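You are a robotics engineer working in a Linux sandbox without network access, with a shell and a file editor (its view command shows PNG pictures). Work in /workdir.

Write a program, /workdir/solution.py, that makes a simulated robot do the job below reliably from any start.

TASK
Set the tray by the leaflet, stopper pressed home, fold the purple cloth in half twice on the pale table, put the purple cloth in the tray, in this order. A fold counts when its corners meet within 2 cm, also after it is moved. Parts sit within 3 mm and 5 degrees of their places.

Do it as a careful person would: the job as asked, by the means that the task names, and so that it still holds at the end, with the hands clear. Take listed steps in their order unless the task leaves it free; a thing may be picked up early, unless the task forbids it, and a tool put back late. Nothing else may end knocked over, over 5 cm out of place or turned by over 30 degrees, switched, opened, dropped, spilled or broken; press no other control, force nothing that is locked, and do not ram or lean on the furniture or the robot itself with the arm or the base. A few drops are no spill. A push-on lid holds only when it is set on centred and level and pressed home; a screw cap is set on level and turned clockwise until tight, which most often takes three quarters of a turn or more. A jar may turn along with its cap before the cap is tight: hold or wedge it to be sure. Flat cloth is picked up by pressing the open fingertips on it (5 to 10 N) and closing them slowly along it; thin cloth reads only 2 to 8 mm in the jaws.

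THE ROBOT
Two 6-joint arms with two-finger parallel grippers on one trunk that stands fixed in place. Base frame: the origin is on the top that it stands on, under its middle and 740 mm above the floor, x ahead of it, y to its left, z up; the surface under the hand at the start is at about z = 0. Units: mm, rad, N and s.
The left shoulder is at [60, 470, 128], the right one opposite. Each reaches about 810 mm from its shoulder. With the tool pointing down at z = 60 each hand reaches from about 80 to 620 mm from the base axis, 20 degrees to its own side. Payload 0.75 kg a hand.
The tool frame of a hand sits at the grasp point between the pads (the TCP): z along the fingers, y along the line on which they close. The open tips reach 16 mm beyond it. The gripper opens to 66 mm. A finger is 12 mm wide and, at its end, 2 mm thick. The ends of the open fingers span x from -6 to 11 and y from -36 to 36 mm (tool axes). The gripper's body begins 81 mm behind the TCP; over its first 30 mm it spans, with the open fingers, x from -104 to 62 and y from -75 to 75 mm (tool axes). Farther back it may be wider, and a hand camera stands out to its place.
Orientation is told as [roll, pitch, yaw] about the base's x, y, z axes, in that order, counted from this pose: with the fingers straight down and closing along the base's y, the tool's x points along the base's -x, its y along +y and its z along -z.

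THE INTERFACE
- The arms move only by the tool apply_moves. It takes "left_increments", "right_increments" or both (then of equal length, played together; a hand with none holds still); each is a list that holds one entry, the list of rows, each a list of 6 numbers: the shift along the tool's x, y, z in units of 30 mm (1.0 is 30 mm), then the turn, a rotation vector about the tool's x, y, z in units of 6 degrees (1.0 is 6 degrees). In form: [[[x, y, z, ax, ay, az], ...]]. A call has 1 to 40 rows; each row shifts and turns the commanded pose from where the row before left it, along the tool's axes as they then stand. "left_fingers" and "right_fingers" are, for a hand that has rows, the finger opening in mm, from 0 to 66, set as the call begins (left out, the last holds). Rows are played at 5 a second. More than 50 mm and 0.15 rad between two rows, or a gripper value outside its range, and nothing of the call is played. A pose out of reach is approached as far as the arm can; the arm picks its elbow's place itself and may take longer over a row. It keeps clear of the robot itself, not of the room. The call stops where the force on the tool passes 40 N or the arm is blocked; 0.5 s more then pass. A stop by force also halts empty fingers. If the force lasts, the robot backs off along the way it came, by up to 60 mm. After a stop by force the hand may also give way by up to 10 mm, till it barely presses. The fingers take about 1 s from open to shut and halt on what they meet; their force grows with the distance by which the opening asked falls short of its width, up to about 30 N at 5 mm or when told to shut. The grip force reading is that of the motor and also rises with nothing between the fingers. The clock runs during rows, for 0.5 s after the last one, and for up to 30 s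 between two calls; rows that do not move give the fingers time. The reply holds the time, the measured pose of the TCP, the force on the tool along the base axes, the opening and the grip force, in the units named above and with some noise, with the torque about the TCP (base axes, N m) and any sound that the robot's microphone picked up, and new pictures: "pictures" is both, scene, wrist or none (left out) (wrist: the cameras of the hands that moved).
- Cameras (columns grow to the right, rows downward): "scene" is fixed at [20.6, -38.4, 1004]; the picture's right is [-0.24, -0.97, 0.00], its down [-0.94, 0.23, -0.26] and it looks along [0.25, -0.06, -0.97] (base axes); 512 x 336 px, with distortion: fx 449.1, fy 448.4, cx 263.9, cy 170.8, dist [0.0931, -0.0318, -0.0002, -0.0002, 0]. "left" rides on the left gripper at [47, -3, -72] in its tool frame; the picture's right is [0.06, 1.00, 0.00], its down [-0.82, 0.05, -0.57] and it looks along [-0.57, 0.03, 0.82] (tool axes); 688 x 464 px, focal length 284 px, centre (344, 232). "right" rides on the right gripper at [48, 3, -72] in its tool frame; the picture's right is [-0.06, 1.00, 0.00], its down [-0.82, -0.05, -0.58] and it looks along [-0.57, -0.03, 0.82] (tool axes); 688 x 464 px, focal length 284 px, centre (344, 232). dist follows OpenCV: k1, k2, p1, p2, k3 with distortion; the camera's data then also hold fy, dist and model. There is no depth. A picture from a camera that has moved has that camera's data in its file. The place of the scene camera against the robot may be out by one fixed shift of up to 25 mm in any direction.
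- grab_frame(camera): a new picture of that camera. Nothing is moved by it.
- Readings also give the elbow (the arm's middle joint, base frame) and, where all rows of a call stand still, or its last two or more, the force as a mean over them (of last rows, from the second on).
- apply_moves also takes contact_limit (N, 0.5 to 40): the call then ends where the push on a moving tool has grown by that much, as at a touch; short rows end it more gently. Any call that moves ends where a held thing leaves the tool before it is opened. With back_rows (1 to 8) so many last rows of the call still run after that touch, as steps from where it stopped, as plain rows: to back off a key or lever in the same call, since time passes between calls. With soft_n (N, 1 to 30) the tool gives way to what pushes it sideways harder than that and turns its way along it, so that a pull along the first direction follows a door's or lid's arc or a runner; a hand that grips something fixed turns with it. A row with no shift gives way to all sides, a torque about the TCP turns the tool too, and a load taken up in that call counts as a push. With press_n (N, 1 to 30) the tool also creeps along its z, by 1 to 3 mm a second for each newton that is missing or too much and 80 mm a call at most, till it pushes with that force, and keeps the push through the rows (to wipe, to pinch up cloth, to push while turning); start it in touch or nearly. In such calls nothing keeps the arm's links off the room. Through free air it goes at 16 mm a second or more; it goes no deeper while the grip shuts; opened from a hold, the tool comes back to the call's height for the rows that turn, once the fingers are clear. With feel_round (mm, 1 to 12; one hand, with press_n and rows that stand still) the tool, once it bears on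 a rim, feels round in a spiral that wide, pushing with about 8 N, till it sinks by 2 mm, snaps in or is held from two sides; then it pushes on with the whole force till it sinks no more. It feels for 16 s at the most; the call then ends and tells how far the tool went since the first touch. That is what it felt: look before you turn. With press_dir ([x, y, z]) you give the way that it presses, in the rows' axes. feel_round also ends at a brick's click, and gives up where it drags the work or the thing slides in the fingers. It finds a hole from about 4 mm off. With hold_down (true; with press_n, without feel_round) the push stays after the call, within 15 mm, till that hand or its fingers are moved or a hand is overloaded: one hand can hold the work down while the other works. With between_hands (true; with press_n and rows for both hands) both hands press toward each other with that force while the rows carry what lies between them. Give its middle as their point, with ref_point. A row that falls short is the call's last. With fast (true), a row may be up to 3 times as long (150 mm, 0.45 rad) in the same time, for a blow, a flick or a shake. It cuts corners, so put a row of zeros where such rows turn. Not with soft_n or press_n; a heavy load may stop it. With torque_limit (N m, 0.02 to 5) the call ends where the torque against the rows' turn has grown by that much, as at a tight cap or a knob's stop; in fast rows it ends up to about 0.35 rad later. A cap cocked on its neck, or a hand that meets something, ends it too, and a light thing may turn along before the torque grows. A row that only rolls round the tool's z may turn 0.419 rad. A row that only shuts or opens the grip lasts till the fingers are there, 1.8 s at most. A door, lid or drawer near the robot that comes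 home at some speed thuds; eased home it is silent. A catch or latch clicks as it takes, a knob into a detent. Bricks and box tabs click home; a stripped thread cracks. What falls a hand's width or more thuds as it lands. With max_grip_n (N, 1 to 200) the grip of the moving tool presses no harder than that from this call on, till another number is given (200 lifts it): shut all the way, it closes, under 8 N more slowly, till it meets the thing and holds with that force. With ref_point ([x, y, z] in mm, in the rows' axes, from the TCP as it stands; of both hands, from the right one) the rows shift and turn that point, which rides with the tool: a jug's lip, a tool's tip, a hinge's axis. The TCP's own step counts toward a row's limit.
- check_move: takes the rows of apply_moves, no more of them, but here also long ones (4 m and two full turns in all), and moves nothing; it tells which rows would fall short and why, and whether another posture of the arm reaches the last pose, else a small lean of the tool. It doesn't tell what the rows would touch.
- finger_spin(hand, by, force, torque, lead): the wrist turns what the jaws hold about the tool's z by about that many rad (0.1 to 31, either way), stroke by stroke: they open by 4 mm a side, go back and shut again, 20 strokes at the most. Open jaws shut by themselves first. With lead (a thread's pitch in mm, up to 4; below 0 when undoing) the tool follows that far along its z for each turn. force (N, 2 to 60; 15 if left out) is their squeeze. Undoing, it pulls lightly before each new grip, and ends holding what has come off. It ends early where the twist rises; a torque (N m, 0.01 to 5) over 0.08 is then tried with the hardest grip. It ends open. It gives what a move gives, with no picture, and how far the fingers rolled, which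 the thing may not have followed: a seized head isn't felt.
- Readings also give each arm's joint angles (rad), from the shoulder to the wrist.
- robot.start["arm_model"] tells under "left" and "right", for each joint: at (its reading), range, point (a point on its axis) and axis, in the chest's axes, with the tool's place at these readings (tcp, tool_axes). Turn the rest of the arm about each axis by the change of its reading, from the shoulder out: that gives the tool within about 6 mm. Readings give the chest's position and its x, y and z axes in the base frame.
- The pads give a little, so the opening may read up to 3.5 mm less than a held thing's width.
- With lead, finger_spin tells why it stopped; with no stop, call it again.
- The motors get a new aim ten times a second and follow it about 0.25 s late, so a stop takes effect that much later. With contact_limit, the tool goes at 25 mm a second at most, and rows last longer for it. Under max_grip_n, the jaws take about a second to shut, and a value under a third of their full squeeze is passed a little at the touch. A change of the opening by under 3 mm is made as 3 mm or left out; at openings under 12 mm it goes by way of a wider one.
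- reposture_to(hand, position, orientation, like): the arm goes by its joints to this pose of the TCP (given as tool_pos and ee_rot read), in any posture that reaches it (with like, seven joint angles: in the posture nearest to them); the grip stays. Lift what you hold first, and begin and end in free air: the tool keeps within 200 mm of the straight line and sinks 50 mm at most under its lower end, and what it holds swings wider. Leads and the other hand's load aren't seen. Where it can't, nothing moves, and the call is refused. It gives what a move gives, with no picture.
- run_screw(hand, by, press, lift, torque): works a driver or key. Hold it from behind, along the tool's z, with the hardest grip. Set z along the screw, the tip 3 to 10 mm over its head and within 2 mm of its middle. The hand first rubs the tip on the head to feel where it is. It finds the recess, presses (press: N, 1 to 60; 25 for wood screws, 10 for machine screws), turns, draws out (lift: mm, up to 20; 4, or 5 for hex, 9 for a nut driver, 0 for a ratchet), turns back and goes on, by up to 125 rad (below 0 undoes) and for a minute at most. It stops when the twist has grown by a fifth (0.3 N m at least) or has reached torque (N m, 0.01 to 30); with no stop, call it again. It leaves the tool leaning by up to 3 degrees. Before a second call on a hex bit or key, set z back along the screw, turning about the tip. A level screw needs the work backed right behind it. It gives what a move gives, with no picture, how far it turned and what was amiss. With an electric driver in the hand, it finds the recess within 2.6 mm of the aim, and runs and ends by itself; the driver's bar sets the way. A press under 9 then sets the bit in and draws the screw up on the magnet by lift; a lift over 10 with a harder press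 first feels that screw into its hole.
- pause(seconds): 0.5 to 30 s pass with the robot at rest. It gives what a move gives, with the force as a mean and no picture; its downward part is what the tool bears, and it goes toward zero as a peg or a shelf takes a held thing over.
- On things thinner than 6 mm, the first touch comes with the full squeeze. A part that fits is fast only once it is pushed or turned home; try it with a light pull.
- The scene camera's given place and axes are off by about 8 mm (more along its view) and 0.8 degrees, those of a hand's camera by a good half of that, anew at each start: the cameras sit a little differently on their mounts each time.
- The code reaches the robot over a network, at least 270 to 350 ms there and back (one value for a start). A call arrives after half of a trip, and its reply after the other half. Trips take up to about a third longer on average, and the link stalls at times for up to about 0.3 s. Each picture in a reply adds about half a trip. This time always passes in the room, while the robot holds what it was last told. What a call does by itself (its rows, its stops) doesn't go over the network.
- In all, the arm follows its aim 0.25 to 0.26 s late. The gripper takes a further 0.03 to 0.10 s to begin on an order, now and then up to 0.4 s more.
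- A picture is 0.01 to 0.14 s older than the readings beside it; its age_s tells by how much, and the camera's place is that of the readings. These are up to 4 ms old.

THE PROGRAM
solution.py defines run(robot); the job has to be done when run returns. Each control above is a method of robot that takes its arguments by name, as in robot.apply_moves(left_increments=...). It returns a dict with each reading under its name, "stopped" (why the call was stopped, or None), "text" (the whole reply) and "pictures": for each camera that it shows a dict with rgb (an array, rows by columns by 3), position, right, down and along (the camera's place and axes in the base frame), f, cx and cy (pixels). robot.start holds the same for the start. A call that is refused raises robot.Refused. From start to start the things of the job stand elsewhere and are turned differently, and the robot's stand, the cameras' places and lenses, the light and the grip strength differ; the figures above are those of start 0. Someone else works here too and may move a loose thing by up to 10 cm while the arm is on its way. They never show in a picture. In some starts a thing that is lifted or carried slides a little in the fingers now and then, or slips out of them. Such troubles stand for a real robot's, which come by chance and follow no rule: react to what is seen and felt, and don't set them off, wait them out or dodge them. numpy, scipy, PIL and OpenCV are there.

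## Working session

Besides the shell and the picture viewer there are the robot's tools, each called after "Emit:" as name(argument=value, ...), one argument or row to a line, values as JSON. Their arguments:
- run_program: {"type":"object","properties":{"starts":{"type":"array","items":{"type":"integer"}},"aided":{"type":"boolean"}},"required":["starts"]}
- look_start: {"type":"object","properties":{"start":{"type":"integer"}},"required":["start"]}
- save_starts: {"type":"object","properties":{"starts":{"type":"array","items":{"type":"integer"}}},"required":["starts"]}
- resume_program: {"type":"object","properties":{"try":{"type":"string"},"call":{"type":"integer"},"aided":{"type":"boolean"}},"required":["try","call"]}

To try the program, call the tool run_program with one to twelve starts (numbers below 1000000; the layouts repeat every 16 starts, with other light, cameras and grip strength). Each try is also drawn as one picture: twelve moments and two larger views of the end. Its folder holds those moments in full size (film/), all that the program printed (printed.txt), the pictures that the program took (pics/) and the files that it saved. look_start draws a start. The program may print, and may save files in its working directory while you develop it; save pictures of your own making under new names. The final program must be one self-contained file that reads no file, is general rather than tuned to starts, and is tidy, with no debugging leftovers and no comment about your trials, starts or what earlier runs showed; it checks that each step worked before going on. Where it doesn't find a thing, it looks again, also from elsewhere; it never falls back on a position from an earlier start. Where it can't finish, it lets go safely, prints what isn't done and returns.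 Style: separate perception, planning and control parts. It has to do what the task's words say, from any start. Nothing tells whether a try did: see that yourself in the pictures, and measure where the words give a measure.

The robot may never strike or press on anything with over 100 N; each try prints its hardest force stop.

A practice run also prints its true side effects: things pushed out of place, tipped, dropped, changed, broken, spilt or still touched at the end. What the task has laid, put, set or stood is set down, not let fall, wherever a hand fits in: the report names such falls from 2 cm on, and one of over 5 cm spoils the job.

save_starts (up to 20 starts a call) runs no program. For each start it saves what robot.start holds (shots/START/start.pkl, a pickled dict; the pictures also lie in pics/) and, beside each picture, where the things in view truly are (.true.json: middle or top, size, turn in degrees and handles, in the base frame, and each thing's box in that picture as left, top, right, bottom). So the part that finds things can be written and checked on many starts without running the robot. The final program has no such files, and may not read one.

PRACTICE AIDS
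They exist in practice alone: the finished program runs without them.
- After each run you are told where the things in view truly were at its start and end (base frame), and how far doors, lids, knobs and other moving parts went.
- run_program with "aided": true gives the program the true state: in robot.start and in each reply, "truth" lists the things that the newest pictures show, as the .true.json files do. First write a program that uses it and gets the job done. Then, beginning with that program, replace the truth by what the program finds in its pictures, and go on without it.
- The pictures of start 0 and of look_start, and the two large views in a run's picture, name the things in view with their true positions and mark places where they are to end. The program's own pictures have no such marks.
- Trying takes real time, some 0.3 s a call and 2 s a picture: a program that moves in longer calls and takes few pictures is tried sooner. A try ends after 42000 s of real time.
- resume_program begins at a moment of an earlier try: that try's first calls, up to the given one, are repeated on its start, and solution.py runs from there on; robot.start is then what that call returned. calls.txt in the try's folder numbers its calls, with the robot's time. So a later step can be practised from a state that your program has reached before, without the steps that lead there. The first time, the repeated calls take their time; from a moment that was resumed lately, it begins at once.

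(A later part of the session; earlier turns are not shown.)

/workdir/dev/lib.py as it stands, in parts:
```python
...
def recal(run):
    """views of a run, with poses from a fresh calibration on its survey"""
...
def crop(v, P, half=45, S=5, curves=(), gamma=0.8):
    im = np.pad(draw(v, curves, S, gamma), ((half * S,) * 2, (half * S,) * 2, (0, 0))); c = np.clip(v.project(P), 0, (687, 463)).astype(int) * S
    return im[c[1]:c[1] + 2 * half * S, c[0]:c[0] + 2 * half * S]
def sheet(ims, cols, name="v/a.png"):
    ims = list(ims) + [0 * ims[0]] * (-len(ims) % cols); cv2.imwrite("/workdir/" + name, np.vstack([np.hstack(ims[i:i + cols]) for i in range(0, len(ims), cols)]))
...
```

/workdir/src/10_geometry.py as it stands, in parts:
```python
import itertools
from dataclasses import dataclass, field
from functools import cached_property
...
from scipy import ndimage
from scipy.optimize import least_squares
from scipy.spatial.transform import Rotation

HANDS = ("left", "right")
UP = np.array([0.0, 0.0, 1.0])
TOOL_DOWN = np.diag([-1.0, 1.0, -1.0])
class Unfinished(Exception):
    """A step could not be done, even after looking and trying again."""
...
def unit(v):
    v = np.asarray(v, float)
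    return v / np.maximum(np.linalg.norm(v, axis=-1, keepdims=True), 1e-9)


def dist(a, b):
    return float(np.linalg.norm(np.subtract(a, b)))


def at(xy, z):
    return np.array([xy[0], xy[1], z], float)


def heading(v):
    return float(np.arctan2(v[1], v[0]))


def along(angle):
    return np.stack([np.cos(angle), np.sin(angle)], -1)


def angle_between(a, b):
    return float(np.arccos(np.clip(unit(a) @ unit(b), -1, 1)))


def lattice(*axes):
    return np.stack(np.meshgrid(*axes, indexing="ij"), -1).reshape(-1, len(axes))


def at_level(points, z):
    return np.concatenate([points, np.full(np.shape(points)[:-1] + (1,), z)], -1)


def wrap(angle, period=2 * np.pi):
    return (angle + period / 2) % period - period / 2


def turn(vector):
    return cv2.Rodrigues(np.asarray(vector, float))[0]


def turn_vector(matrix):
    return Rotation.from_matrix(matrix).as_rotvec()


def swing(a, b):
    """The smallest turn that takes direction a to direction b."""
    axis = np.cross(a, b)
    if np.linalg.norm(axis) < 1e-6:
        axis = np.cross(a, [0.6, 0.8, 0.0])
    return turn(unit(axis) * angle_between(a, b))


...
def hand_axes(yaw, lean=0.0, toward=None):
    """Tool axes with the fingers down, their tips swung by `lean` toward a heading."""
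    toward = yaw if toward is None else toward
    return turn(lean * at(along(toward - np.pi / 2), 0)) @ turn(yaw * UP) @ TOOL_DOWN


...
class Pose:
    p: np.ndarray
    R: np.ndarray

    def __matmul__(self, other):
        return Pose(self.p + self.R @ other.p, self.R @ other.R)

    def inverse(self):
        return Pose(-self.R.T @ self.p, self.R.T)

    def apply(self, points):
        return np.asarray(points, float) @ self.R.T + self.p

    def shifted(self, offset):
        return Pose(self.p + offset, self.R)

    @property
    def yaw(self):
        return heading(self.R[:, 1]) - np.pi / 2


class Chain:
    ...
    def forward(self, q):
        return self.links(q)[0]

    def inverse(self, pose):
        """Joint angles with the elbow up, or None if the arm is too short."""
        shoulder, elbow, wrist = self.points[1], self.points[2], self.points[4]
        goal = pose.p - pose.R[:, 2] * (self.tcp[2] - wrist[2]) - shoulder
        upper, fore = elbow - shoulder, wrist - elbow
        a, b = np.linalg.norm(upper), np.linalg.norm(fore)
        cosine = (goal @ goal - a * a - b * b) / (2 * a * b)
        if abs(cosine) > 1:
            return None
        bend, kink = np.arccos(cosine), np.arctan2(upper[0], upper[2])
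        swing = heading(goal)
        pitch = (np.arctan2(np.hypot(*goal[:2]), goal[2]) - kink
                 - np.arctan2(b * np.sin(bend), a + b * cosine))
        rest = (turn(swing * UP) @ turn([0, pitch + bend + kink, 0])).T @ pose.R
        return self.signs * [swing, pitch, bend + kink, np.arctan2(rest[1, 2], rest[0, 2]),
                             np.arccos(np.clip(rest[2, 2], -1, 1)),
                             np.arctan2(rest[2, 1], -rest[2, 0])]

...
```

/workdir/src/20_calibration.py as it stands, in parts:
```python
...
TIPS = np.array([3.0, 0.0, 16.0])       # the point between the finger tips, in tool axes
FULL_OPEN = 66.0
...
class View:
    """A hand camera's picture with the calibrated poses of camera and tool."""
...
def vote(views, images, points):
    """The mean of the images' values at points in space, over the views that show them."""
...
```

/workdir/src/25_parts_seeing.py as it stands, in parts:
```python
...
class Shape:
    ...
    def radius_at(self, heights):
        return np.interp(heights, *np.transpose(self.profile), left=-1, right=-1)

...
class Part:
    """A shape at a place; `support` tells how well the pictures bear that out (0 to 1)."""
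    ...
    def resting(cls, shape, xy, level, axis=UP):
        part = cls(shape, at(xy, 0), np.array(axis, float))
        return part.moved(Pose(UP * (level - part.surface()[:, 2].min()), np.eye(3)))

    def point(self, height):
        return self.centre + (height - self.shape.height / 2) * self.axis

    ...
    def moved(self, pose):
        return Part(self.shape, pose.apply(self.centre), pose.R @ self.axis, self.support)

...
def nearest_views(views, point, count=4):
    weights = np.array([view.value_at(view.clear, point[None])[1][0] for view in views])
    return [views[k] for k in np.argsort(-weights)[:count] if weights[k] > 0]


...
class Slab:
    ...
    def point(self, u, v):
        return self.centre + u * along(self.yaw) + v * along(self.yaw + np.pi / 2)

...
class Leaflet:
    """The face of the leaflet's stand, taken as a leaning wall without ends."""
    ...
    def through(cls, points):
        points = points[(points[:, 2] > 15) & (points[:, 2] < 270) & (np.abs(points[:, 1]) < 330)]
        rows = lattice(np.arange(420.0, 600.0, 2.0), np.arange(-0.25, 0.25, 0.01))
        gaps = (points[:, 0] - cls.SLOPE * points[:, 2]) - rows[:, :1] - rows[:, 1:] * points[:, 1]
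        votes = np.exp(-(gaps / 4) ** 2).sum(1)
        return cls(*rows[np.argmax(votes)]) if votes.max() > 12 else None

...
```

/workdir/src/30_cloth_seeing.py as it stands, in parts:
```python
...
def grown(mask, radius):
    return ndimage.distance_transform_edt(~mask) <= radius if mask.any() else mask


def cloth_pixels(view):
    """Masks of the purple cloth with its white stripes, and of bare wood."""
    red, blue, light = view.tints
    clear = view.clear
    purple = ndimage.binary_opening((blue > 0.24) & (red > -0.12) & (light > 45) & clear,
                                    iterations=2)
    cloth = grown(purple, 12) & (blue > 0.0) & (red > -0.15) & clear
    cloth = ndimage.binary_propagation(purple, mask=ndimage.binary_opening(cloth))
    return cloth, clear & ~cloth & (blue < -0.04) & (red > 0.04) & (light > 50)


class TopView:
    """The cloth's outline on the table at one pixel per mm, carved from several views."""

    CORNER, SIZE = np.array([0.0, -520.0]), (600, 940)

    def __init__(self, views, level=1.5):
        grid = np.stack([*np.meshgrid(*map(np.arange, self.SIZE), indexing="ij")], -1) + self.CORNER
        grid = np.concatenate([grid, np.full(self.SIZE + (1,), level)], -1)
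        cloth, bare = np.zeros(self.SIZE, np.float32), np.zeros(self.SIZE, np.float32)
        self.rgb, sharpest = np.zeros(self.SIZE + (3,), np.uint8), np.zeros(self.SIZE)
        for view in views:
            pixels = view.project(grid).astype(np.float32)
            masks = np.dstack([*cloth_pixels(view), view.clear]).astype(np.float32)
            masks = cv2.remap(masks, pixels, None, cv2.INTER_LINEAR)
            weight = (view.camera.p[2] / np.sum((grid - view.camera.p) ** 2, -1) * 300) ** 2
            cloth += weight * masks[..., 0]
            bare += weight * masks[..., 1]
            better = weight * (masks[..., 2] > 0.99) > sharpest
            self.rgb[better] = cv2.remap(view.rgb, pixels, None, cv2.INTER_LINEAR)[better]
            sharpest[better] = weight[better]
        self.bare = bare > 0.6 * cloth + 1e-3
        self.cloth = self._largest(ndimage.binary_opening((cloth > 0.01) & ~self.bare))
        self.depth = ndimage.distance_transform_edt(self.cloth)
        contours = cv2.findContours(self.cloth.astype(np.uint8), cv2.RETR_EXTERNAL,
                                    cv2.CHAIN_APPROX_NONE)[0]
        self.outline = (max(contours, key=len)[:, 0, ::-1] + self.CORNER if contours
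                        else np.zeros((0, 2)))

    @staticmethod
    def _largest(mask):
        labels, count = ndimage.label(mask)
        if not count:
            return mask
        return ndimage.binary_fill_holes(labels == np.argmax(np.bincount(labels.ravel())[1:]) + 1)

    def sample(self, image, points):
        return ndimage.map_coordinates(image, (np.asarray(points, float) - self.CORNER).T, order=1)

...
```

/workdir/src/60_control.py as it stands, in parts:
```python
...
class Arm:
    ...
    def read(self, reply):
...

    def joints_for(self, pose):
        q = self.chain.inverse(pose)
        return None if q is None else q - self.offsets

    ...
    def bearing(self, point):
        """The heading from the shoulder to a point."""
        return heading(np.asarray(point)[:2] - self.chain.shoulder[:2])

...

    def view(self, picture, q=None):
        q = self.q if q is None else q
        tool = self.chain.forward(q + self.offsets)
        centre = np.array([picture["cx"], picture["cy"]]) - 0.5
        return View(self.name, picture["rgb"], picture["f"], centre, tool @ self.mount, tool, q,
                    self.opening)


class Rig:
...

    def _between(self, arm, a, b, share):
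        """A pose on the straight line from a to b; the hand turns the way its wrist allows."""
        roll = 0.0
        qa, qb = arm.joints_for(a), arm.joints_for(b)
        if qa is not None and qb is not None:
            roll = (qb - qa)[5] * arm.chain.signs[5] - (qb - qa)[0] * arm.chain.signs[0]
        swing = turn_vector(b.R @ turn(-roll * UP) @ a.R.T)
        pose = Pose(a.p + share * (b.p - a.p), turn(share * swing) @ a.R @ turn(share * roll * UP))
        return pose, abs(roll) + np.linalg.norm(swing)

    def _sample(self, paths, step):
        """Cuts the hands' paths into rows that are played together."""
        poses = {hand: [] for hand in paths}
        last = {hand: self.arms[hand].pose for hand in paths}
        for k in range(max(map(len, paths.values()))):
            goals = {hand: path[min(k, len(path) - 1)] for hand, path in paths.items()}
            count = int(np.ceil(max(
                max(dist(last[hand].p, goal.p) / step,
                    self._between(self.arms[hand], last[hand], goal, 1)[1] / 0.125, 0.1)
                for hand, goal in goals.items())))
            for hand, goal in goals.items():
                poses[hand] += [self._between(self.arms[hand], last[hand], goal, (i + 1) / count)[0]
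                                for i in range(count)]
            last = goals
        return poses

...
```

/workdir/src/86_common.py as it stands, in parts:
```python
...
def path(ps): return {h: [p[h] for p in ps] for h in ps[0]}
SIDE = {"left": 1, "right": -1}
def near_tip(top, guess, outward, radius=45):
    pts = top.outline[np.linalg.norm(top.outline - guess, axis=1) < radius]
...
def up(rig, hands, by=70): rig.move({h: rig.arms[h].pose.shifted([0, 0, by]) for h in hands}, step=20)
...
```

View /workdir/v/a.png

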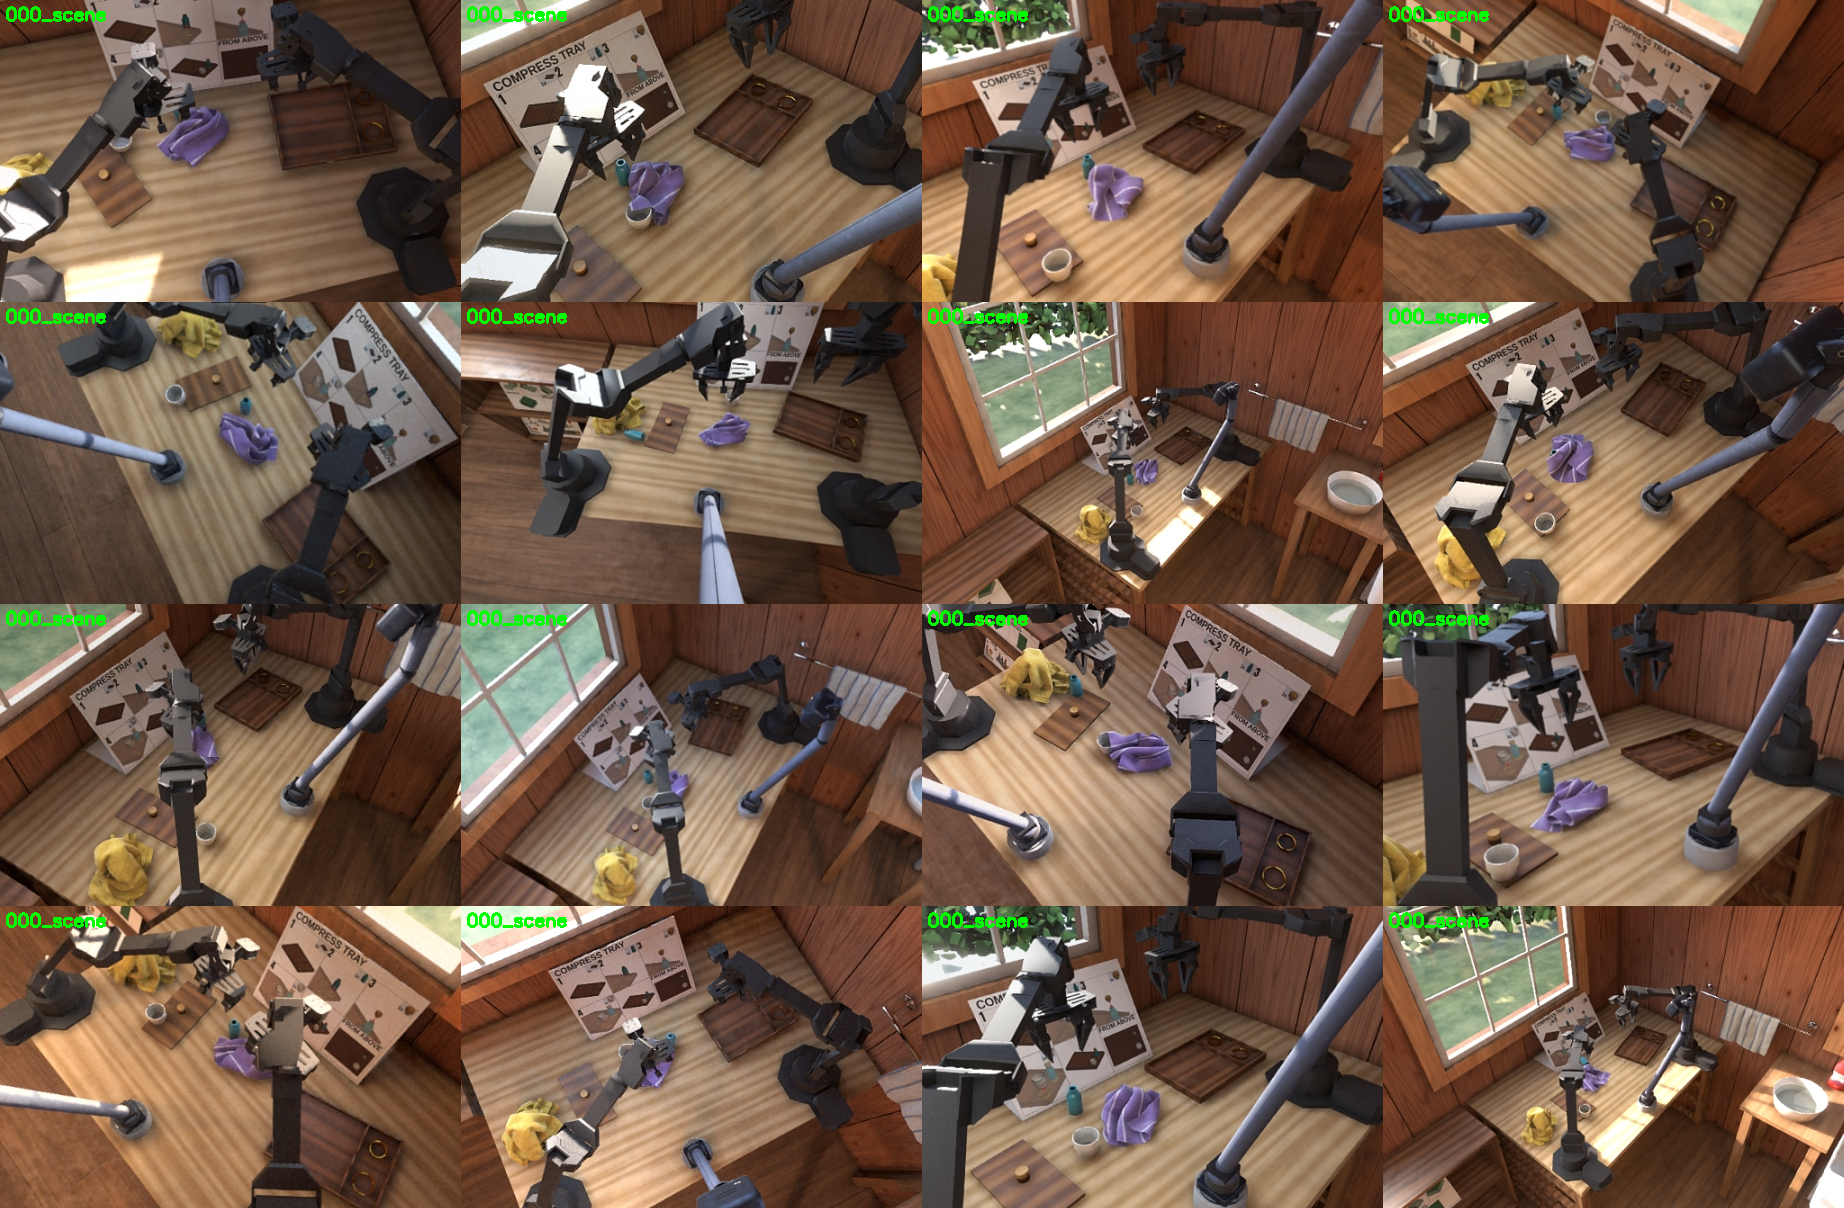

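```bash
cd /workdir && cat > src/40_planning.py <<'E'
# =============================================================================
# Planning: free space, routes, grasps and placements
# =============================================================================

SIDE = {"left": 1, "right": -1}
OTHER = {"left": "right", "right": "left"}


def box_points(xs, ys, zs, step=25.0):
    return lattice(*[np.linspace(a, b, int(np.ceil((b - a) / step)) + 1) for a, b in (xs, ys, zs)])


HAND_BODY = np.concatenate([box_points((-30, 30), (-75, 75), (-108, -81), 30),
                            box_points((-104, -30), (-23, 23), (-160, -100), 30),
                            box_points((35, 64), (-22, 22), (-110, -68), 30),
                            box_points((-35, 35), (-35, 35), (-230, -120), 70)])
FINGER = np.array([(x, y, z) for z, xs, thick in ((16, (-3, 9), 2), (6, (-4, 12), 8),
                                                  (-6, (-7, 15), 14), (-19, (-13, 16), 21),
                                                  (-32, (-19, 18), 29), (-55, (-30, 30), 29))
                   for x in xs for y in (0, thick)], float)


def finger_points(opening):
    finger = FINGER + (0, opening / 2, 0)
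    return np.concatenate([finger, finger * (1, -1, 1)])


def hand_points(opening):
    return np.concatenate([finger_points(opening), HAND_BODY])


def tips_at(point, axes):
    """The tool pose that puts the finger tips at a point."""
    return Pose(np.asarray(point, float) - axes @ TIPS, axes)


def backed_off(pose, by):
    return pose.shifted(-by * pose.R[:, 2])


@dataclass
class Room:
    """What is known to be on the table."""
    leaflet: Leaflet
    tray: Slab = None
    board: Slab = None
    shirt: Heap = None
    cloth: Heap = None
    parts: dict = field(default_factory=dict)

    def clearance(self, points, but=()):
        """The distance of points from everything that a hand must not push, except the table."""
        pole = np.hypot(points[..., 0], points[..., 1]) - np.where(points[..., 2] < 110, 48, 28)
        things = [self.leaflet, self.tray, self.board, self.shirt]
        things += [part for shape, part in self.parts.items() if shape not in but]
        return np.min([pole] + [thing.distance(points) for thing in things if thing], axis=0)

    def free_spots(self, xs, ys, but=(), cloth=True):
        """Places on the table with their distance from the nearest thing."""
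        spots = lattice(np.arange(*xs, 20.0), np.arange(*ys, 20.0))
        room = self.clearance(at_level(spots, 8), but)
        if cloth and self.cloth:
            room = np.minimum(room, self.cloth.distance(at_level(spots, 8)))
        return spots, room


def pose_merit(room, arm, pose, opening, but, approach=60):
    """Rates a hand's pose and the straight way into it: 0 is ideal, None is not possible."""
    margin = min(arm.margin(pose), arm.margin(backed_off(pose, approach)))
    if margin < 0.06:
        return None
    fingers, body = pose.apply(finger_points(opening)), pose.apply(HAND_BODY)
    gap = min(room.clearance(fingers, but).min() + 4, fingers[:, 2].min() + 6,
              room.clearance(body, but).min() - 4, body[:, 2].min() - 4)
    if gap < 7:
        return None
    lean = angle_between(pose.R[:, 2], -UP)
    return min(gap - 22, 0) / 15 + 3 * min(margin - 0.25, 0) - lean


@dataclass
class Grasp:
    pose: Pose
    width: float
    merit: float
    in_cloth: bool

    @property
    def opening(self):
        return min(self.width + 20, FULL_OPEN)


# Where each part may be held: height on its axis, reach of the tips beyond that, and a penalty.
HOLDS = {FLASK: [(33, 8, 0.0), (66, 5, 1.0)], STOPPER: [(16.5, 3.5, 0.0)],
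         BOWL: [(37, 10, 0.0), (34, 2, 1.0)]}


def grasps(room, arm, part):
    """The ways in which an arm can take a part across its axis, the best first."""
    if abs(part.axis[2]) > 0.7:
        closings = unit(np.cross(at_level(along(np.radians(np.arange(0, 360, 15))), 0), part.axis))
        leans, upright = (0, -0.2, 0.2, -0.4, 0.4, 0.6), part.axis * np.sign(part.axis[2])
    else:
        closings = unit(np.cross(UP, part.axis)) * [[1], [-1]]
        leans, upright = np.arange(-0.9, 0.91, 0.15), UP
    found = []
    for (height, depth, penalty), y, lean in itertools.product(HOLDS[part.shape], closings, leans):
        z = turn(lean * y) @ -upright
        pose = tips_at(part.point(height) + depth * z, np.c_[np.cross(y, z), y, z])
        grasp = Grasp(pose, 2 * float(part.shape.radius_at(height)), 0.0, False)
        merit = pose_merit(room, arm, pose, grasp.opening, [part.shape])
        if merit is not None:
            gap = room.cloth.distance(pose.apply(finger_points(grasp.opening))).min()
            grasp.merit, grasp.in_cloth = merit - penalty + min(gap - 15, 0) / 8, gap < 4
            found.append(grasp)
    return sorted(found, key=lambda grasp: -grasp.merit)


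def holding_pose(held, target, axes):
    """The tool pose nearest to `axes` that brings a held part (in tool axes) to a target."""
    axes = swing(axes @ held.axis, target.axis) @ axes
    return Pose(target.foot - axes @ held.foot, axes)


def placement(room, arm, held, target, opening, but):
    """The best tool pose for setting a held part down at a target, or None."""
    best, best_merit = None, -np.inf
    first = holding_pose(held, target, TOOL_DOWN).R
    for spin in np.radians(np.arange(0, 360, 15)):
        pose = holding_pose(held, target, turn(spin * target.axis) @ first)
        merit = pose_merit(room, arm, pose, opening, but) if abs(pose.R[2, 1]) < 0.3 else None
        if merit is not None and arm.margin(pose.shifted(90 * UP)) > 0.06:
            merit -= 0.1 * abs(wrap(pose.yaw - arm.bearing(pose.p)))
            if merit > best_merit:
                best, best_merit = pose, merit
    return best


def relay_targets(room, arms, shape, axis):
    """Places on the table where both arms can handle a part, the best first."""
    spots, gaps = room.free_spots((130, 420), (-120, 81), [shape])
    far = np.max([np.linalg.norm(spots - arm.chain.shoulder[:2], axis=1) for arm in arms.values()], 0)
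    merit = np.minimum(gaps, 105) - 0.7 * np.maximum(far - 520, 0)
    return [Part.resting(shape, spots[k], 0.0, axis) for k in np.argsort(-merit)[:4]
            if gaps[k] > shape.radius + 15]


def plan_move(room, arms, part, home):
    """The next move that brings a part nearer to its home: hand, grasp and target, or None.

    Only the right arm reaches the tray. A part that it cannot take from above is first stood up
    between the arms; failing that, it is laid there in a way that lets it be stood up.
    """
    options = {hand: grasps(room, arm, part) for hand, arm in arms.items()}
    either = sorted(((hand, grasp) for hand in HANDS for grasp in options[hand]),
                    key=lambda option: -option[1].merit)
    direct = [("right", grasp) for grasp in options["right"]
              if angle_between(grasp.pose.R[:, 2], -part.axis) < 0.45
              and grasp.merit > either[0][1].merit - 0.9]
    lying = at(-along(arms["right"].bearing((200, 0))), 0)
    for choices, targets in ((direct, [home]),
                             (either, relay_targets(room, arms, part.shape, UP)),
                             (either, relay_targets(room, arms, part.shape, lying))):
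        for (hand, grasp), target in itertools.product(choices[:16], targets):
            held = part.moved(grasp.pose.inverse())
            if placement(room, arms[hand], held, target, grasp.opening, [part.shape, FLASK]):
                return hand, grasp, target
    return None


def between(arm, a, b, share):
    """A pose on the straight line from a to b, and the angle between the two.

    The hand turns the way round that its wrist allows.
    """
    roll = 0.0
    qa, qb = arm.joints_for(a), arm.joints_for(b)
    if qa is not None and qb is not None:
        roll = (qb - qa)[5] * arm.chain.signs[5] - (qb - qa)[0] * arm.chain.signs[0]
    tilt = turn_vector(b.R @ turn(-roll * UP) @ a.R.T)
    pose = Pose(a.p + share * (b.p - a.p), turn(share * tilt) @ a.R @ turn(share * roll * UP))
    return pose, abs(roll) + np.linalg.norm(tilt)


def path_gap(room, arm, path, points, but):
    """The least clearance along a path; far below zero where the arm cannot follow it."""
    poses = [path[0]]
    for a, b in zip(path, path[1:]):
        count = int(max(dist(a.p, b.p) / 25, between(arm, a, b, 1)[1] / 0.12)) + 1
        poses += [between(arm, a, b, (k + 1) / count)[0] for k in range(count)]
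    if any(arm.margin(pose) < 0.03 for pose in poses[1:]):
        return -1000.0
    swept = np.array([pose.apply(points) for pose in poses])
    gaps = np.minimum(room.clearance(swept, but), swept[..., 2])
    if room.cloth:
        gaps = np.minimum(gaps, room.cloth.distance(swept) + 5)
    gaps = gaps.min(1)
    return float((gaps - min(gaps[0], gaps[-1], 20)).min())


def route(room, arm, goal, points, but=()):
    """The lowest path to a goal that keeps the given points of the tool clear of the room."""
    start, best, best_gap = arm.pose, None, -np.inf
    yaw = arm.bearing(start.p + goal.p - arm.chain.shoulder)
    inward = arm.chain.shoulder[:2] + 370 * along(yaw - 0.25 * np.sin(yaw))
    for detour, level in itertools.product((False, True), (0, 60, 90, 120, 150, 190)):
        path = [Pose(at(pose.p, max(pose.p[2], level)), pose.R) for pose in (start, goal)]
        if detour:
            path.insert(1, Pose(at(inward, max(level, 100)), hand_axes(yaw)))
        path = [start] + path + [goal]
        gap = path_gap(room, arm, path, points, but)
        if gap > best_gap:
            best, best_gap = path, gap
        if gap > -3:
            break
    if best_gap < -500:
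        raise Unfinished(f"the {arm.name} hand has no way to {np.round(goal.p)}")
    return [b for a, b in zip(best, best[1:]) if dist(a.p, b.p) > 1 or b is goal]


E
python3 - <<'E'
import re
p='/workdir/src/60_control.py'; s=open(p).read()
i=s.index("    def _between("); j=s.index("    def _sample(")
s=s[:i]+s[j:]
s=s.replace("self._between(","between(")
s=s.replace('''    def view(self, picture, q=None):
        q = self.q if q is None else q
        tool = self.chain.forward(q + self.offsets)
        centre = np.array([picture["cx"], picture["cy"]]) - 0.5
        return View(self.name, picture["rgb"], picture["f"], centre, tool @ self.mount, tool, q,
                    self.opening)
''','''    def view(self, picture):
        centre = np.array([picture["cx"], picture["cy"]]) - 0.5
        return View(self.name, picture["rgb"], picture["f"], centre, self.pose @ self.mount,
                    self.pose, self.q, self.opening)

    def corrected(self, view):
        """An earlier view with its poses by the present calibration."""
        tool = self.chain.forward(view.q + self.offsets)
        return replace(view, tool=tool, camera=tool @ self.mount)
''')
s=s.replace('''    def joints_for(self, pose):''','''    @property
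    def tips(self):
        return self.pose.apply(TIPS)

    def joints_for(self, pose):''')
open(p,'w').write(s)
p='/workdir/src/10_geometry.py'; s=open(p).read()
s=s.replace("import dataclass, field","import dataclass, field, replace").replace("from scipy.optimize import least_squares\n","from scipy.spatial import cKDTree\n")
s=s.replace("swing = heading(goal)","bearing = heading(goal)").replace("turn(swing * UP) @ turn([0, pitch","turn(bearing * UP) @ turn([0, pitch").replace("[swing, pitch,","[bearing, pitch,")
open(p,'w').write(s)
p='/workdir/src/30_cloth_seeing.py'; s=open(p).read()
s=s.replace('''class TopView:''','''def shirt_pixels(view):
    red, blue, light = view.tints
    return ndimage.binary_opening((blue < -0.5) & (red < 0.3) & (light > 40), iterations=3)


class Heap:
    """The space that a heap of cloth may take up: what all views agree on, from the table up."""

    STEP = 8.0

    def __init__(self, views, masks, area):
        spots = lattice(np.arange(*area[:2], self.STEP), np.arange(*area[2:], self.STEP))
        masks, layers = [mask.astype(np.float32) for mask in masks], []
        for z in np.arange(3.0, 135.0, self.STEP):
            spots = spots[vote(views, masks, at_level(spots, z)) > 0.7]
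            if not len(spots):
                break
            layers.append(at_level(spots, z))
        self.points = np.concatenate(layers) if layers else np.zeros((0, 3))
        self.tree = cKDTree(self.points)

    def distance(self, points):
        return np.minimum(self.tree.query(points, distance_upper_bound=150)[0], 150) - self.STEP / 2


class TopView:''').rstrip("\n")+"\n\n\n"
open(p,'w').write(s)
p='/workdir/src/86_common.py'; s=open(p).read()
s=s.replace('SIDE = {"left": 1, "right": -1}\n','')
open(p,'w').write(s)
E
cat > dev/t12.py <<'E'
exec(open('/workdir/dev/lib.py').read())
ims=[]
for run in sys.argv[1:]:
    vs, pts = recal(run); T = vs[-1].truth; sv = [v for v in vs if "survey" in v.name]; t=time.time()
    c = Heap(sv, [cloth_pixels(v)[0] for v in sv], TABLE_AREA); s = Heap(sv, [shirt_pixels(v) for v in sv], (120, 520, 260, 640))
    print(run, Leaflet.through(pts), T["leaflet"]["centre"], c.points[:,2].max(), T["purple cloth"]["top_z"], len(s.points) and s.points[:,2].max(), T.get("yellow t-shirt",{}).get("top_z"), time.time()-t)
    im=np.zeros((600,1000,3),np.uint8)
    for h,col in ((c,(1,.3,1)),(s,(0,1,1))):
        for p in h.points: cv2.rectangle(im,(int(640-p[1])-4,int(600-p[0])-4),(int(640-p[1])+4,int(600-p[0])+4),tuple(float(k*(60+p[2]*1.5)) for k in col),-1)
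    for n in ("teal flask","dipping bowl","cork stopper"): p=T[n]["centre"]; cv2.circle(im,(int(640-p[1]),int(600-p[0])),int(T[n]["size"][0]/2),(0,255,0),1)
    for n in ("purple cloth","yellow t-shirt"):
        if n in T: cv2.polylines(im,[np.array([(640-p[1],600-p[0]) for p in T[n]["corners"]]).astype(int)],True,(255,255,255))
    ims.append(cv2.resize(im[50:500,:850],None,fx=.6,fy=.6))
sheet(ims,3)
E
python3 dev/t12.py 027_start{1,5,7,15} 025_start2
```

```text
027_start1 Leaflet(foot=np.float64(518.0), slant=np.float64(0.010000000000000231)) [615.0, -41.0, 133.0] 115.0 75.0 115.0 122.0 0.6095075607299805
027_start5 Leaflet(foot=np.float64(526.0), slant=np.float64(0.010000000000000231)) [620.0, -110.0, 133.0] 131.0 62.0 131.0 122.0 0.5392813682556152
027_start7 Leaflet(foot=np.float64(480.0), slant=np.float64(-0.009999999999999787)) [574.0, -13.0, 133.0] 131.0 84.0 131.0 122.0 0.567509651184082
027_start15 Leaflet(foot=np.float64(542.0), slant=np.float64(0.02000000000000024)) [634.0, -87.0, 133.0] 131.0 58.0 131.0 122.0 0.562615156173706
025_start2 Leaflet(foot=np.float64(522.0), slant=np.float64(0.03000000000000025)) [615.0, -70.0, 133.0] 131.0 72.0 131.0 122.0 0.5517816543579102
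```

View /workdir/v/a.png

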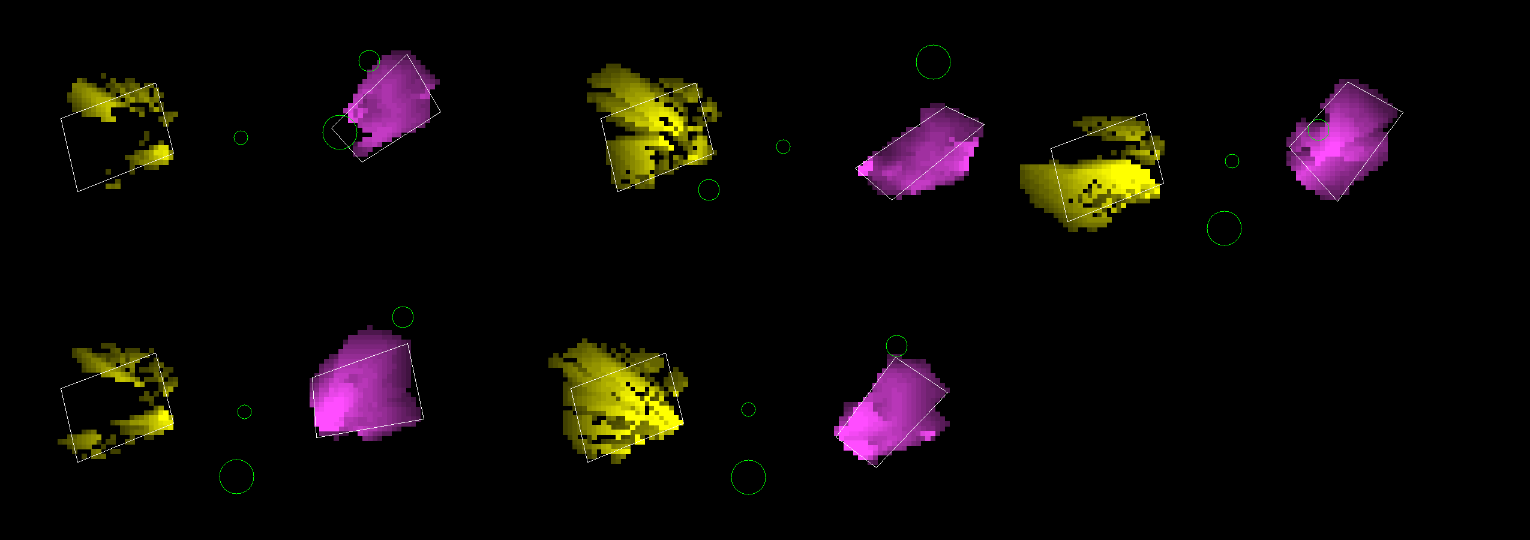

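```bash
cd /workdir && python3 - <<'E'
p='/workdir/src/30_cloth_seeing.py'; s=open(p).read()
i=s.index("def shirt_pixels"); j=s.index("class TopView:")
s=s[:i]+'''def shirt_pixels(view):
    red, blue, light = view.tints
    yellow = ndimage.binary_opening((blue < -0.45) & (red < -0.55 * blue) & (light > 30), iterations=3)
    return grown(yellow, 8)


class Heap:
    """The space that a heap of cloth may take up: what the views agree on, from the table up."""

    STEP = 8.0

    def __init__(self, views, masks, area, height):
        xs, ys = np.arange(*area[:2], self.STEP), np.arange(*area[2:], self.STEP)
        masks, spots = [mask.astype(np.float32) for mask in masks], lattice(xs, ys)
        base = (vote(views, masks, at_level(spots, 3.0)) > 0.65).reshape(len(xs), len(ys))
        base = largest_patch(base | ndimage.binary_closing(base, iterations=3))
        tops = np.minimum(10 + 1.3 * self.STEP * ndimage.distance_transform_edt(base), height)
        layers, filled = [], base.ravel()
        for z in np.arange(3.0, height, self.STEP):
            layers.append(at_level(spots[filled], z))
            filled = filled & (tops.ravel() > z + self.STEP)
            filled[filled] = vote(views, masks, at_level(spots[filled], z + self.STEP)) > 0.5
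        self.base, self.points = layers[0][:, :2], np.concatenate(layers)
        self.tree = cKDTree(self.points)

    def distance(self, points):
        return np.minimum(self.tree.query(points, distance_upper_bound=150)[0], 150) - self.STEP / 2


'''+s[j:]
i=s.index("    @staticmethod\n    def _largest"); j=s.index("    def sample(self, image")
s=s[:i]+s[j:]
s=s.replace("self._largest(","largest_patch(")
s=s.replace('''def cloth_pixels(view):''','''def largest_patch(mask):
    labels, count = ndimage.label(mask)
    if not count:
        return mask
    return ndimage.binary_fill_holes(labels == np.argmax(np.bincount(labels.ravel())[1:]) + 1)


def cloth_pixels(view):''')
open(p,'w').write(s)
E
sed -i 's/TABLE_AREA); s = Heap/TABLE_AREA, 80); s = Heap/; s/(120, 520, 260, 640))/(120, 520, 260, 640), 125)/' dev/t12.py; python3 dev/t12.py 027_start{1,5,7,15} 025_start2 >/dev/null
cat > dev/t13.py <<'E'
exec(open('/workdir/dev/lib.py').read())
a=cv2.imread('/workdir/v/a.png'); ims=[]
for run in ("027_start1","027_start5","027_start15"):
    vs, pts = recal(run); T = vs[-1].truth
    p=np.array(T["cork stopper"]["centre"])
    for v in nearest_views(vs,p,2): ims.append(crop(v,p,25,5))
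b=np.hstack(ims); cv2.imwrite('/workdir/v/a.png',np.vstack([a[:,:1500],b]))
E
python3 dev/t13.py
```

```text
(no output)
```

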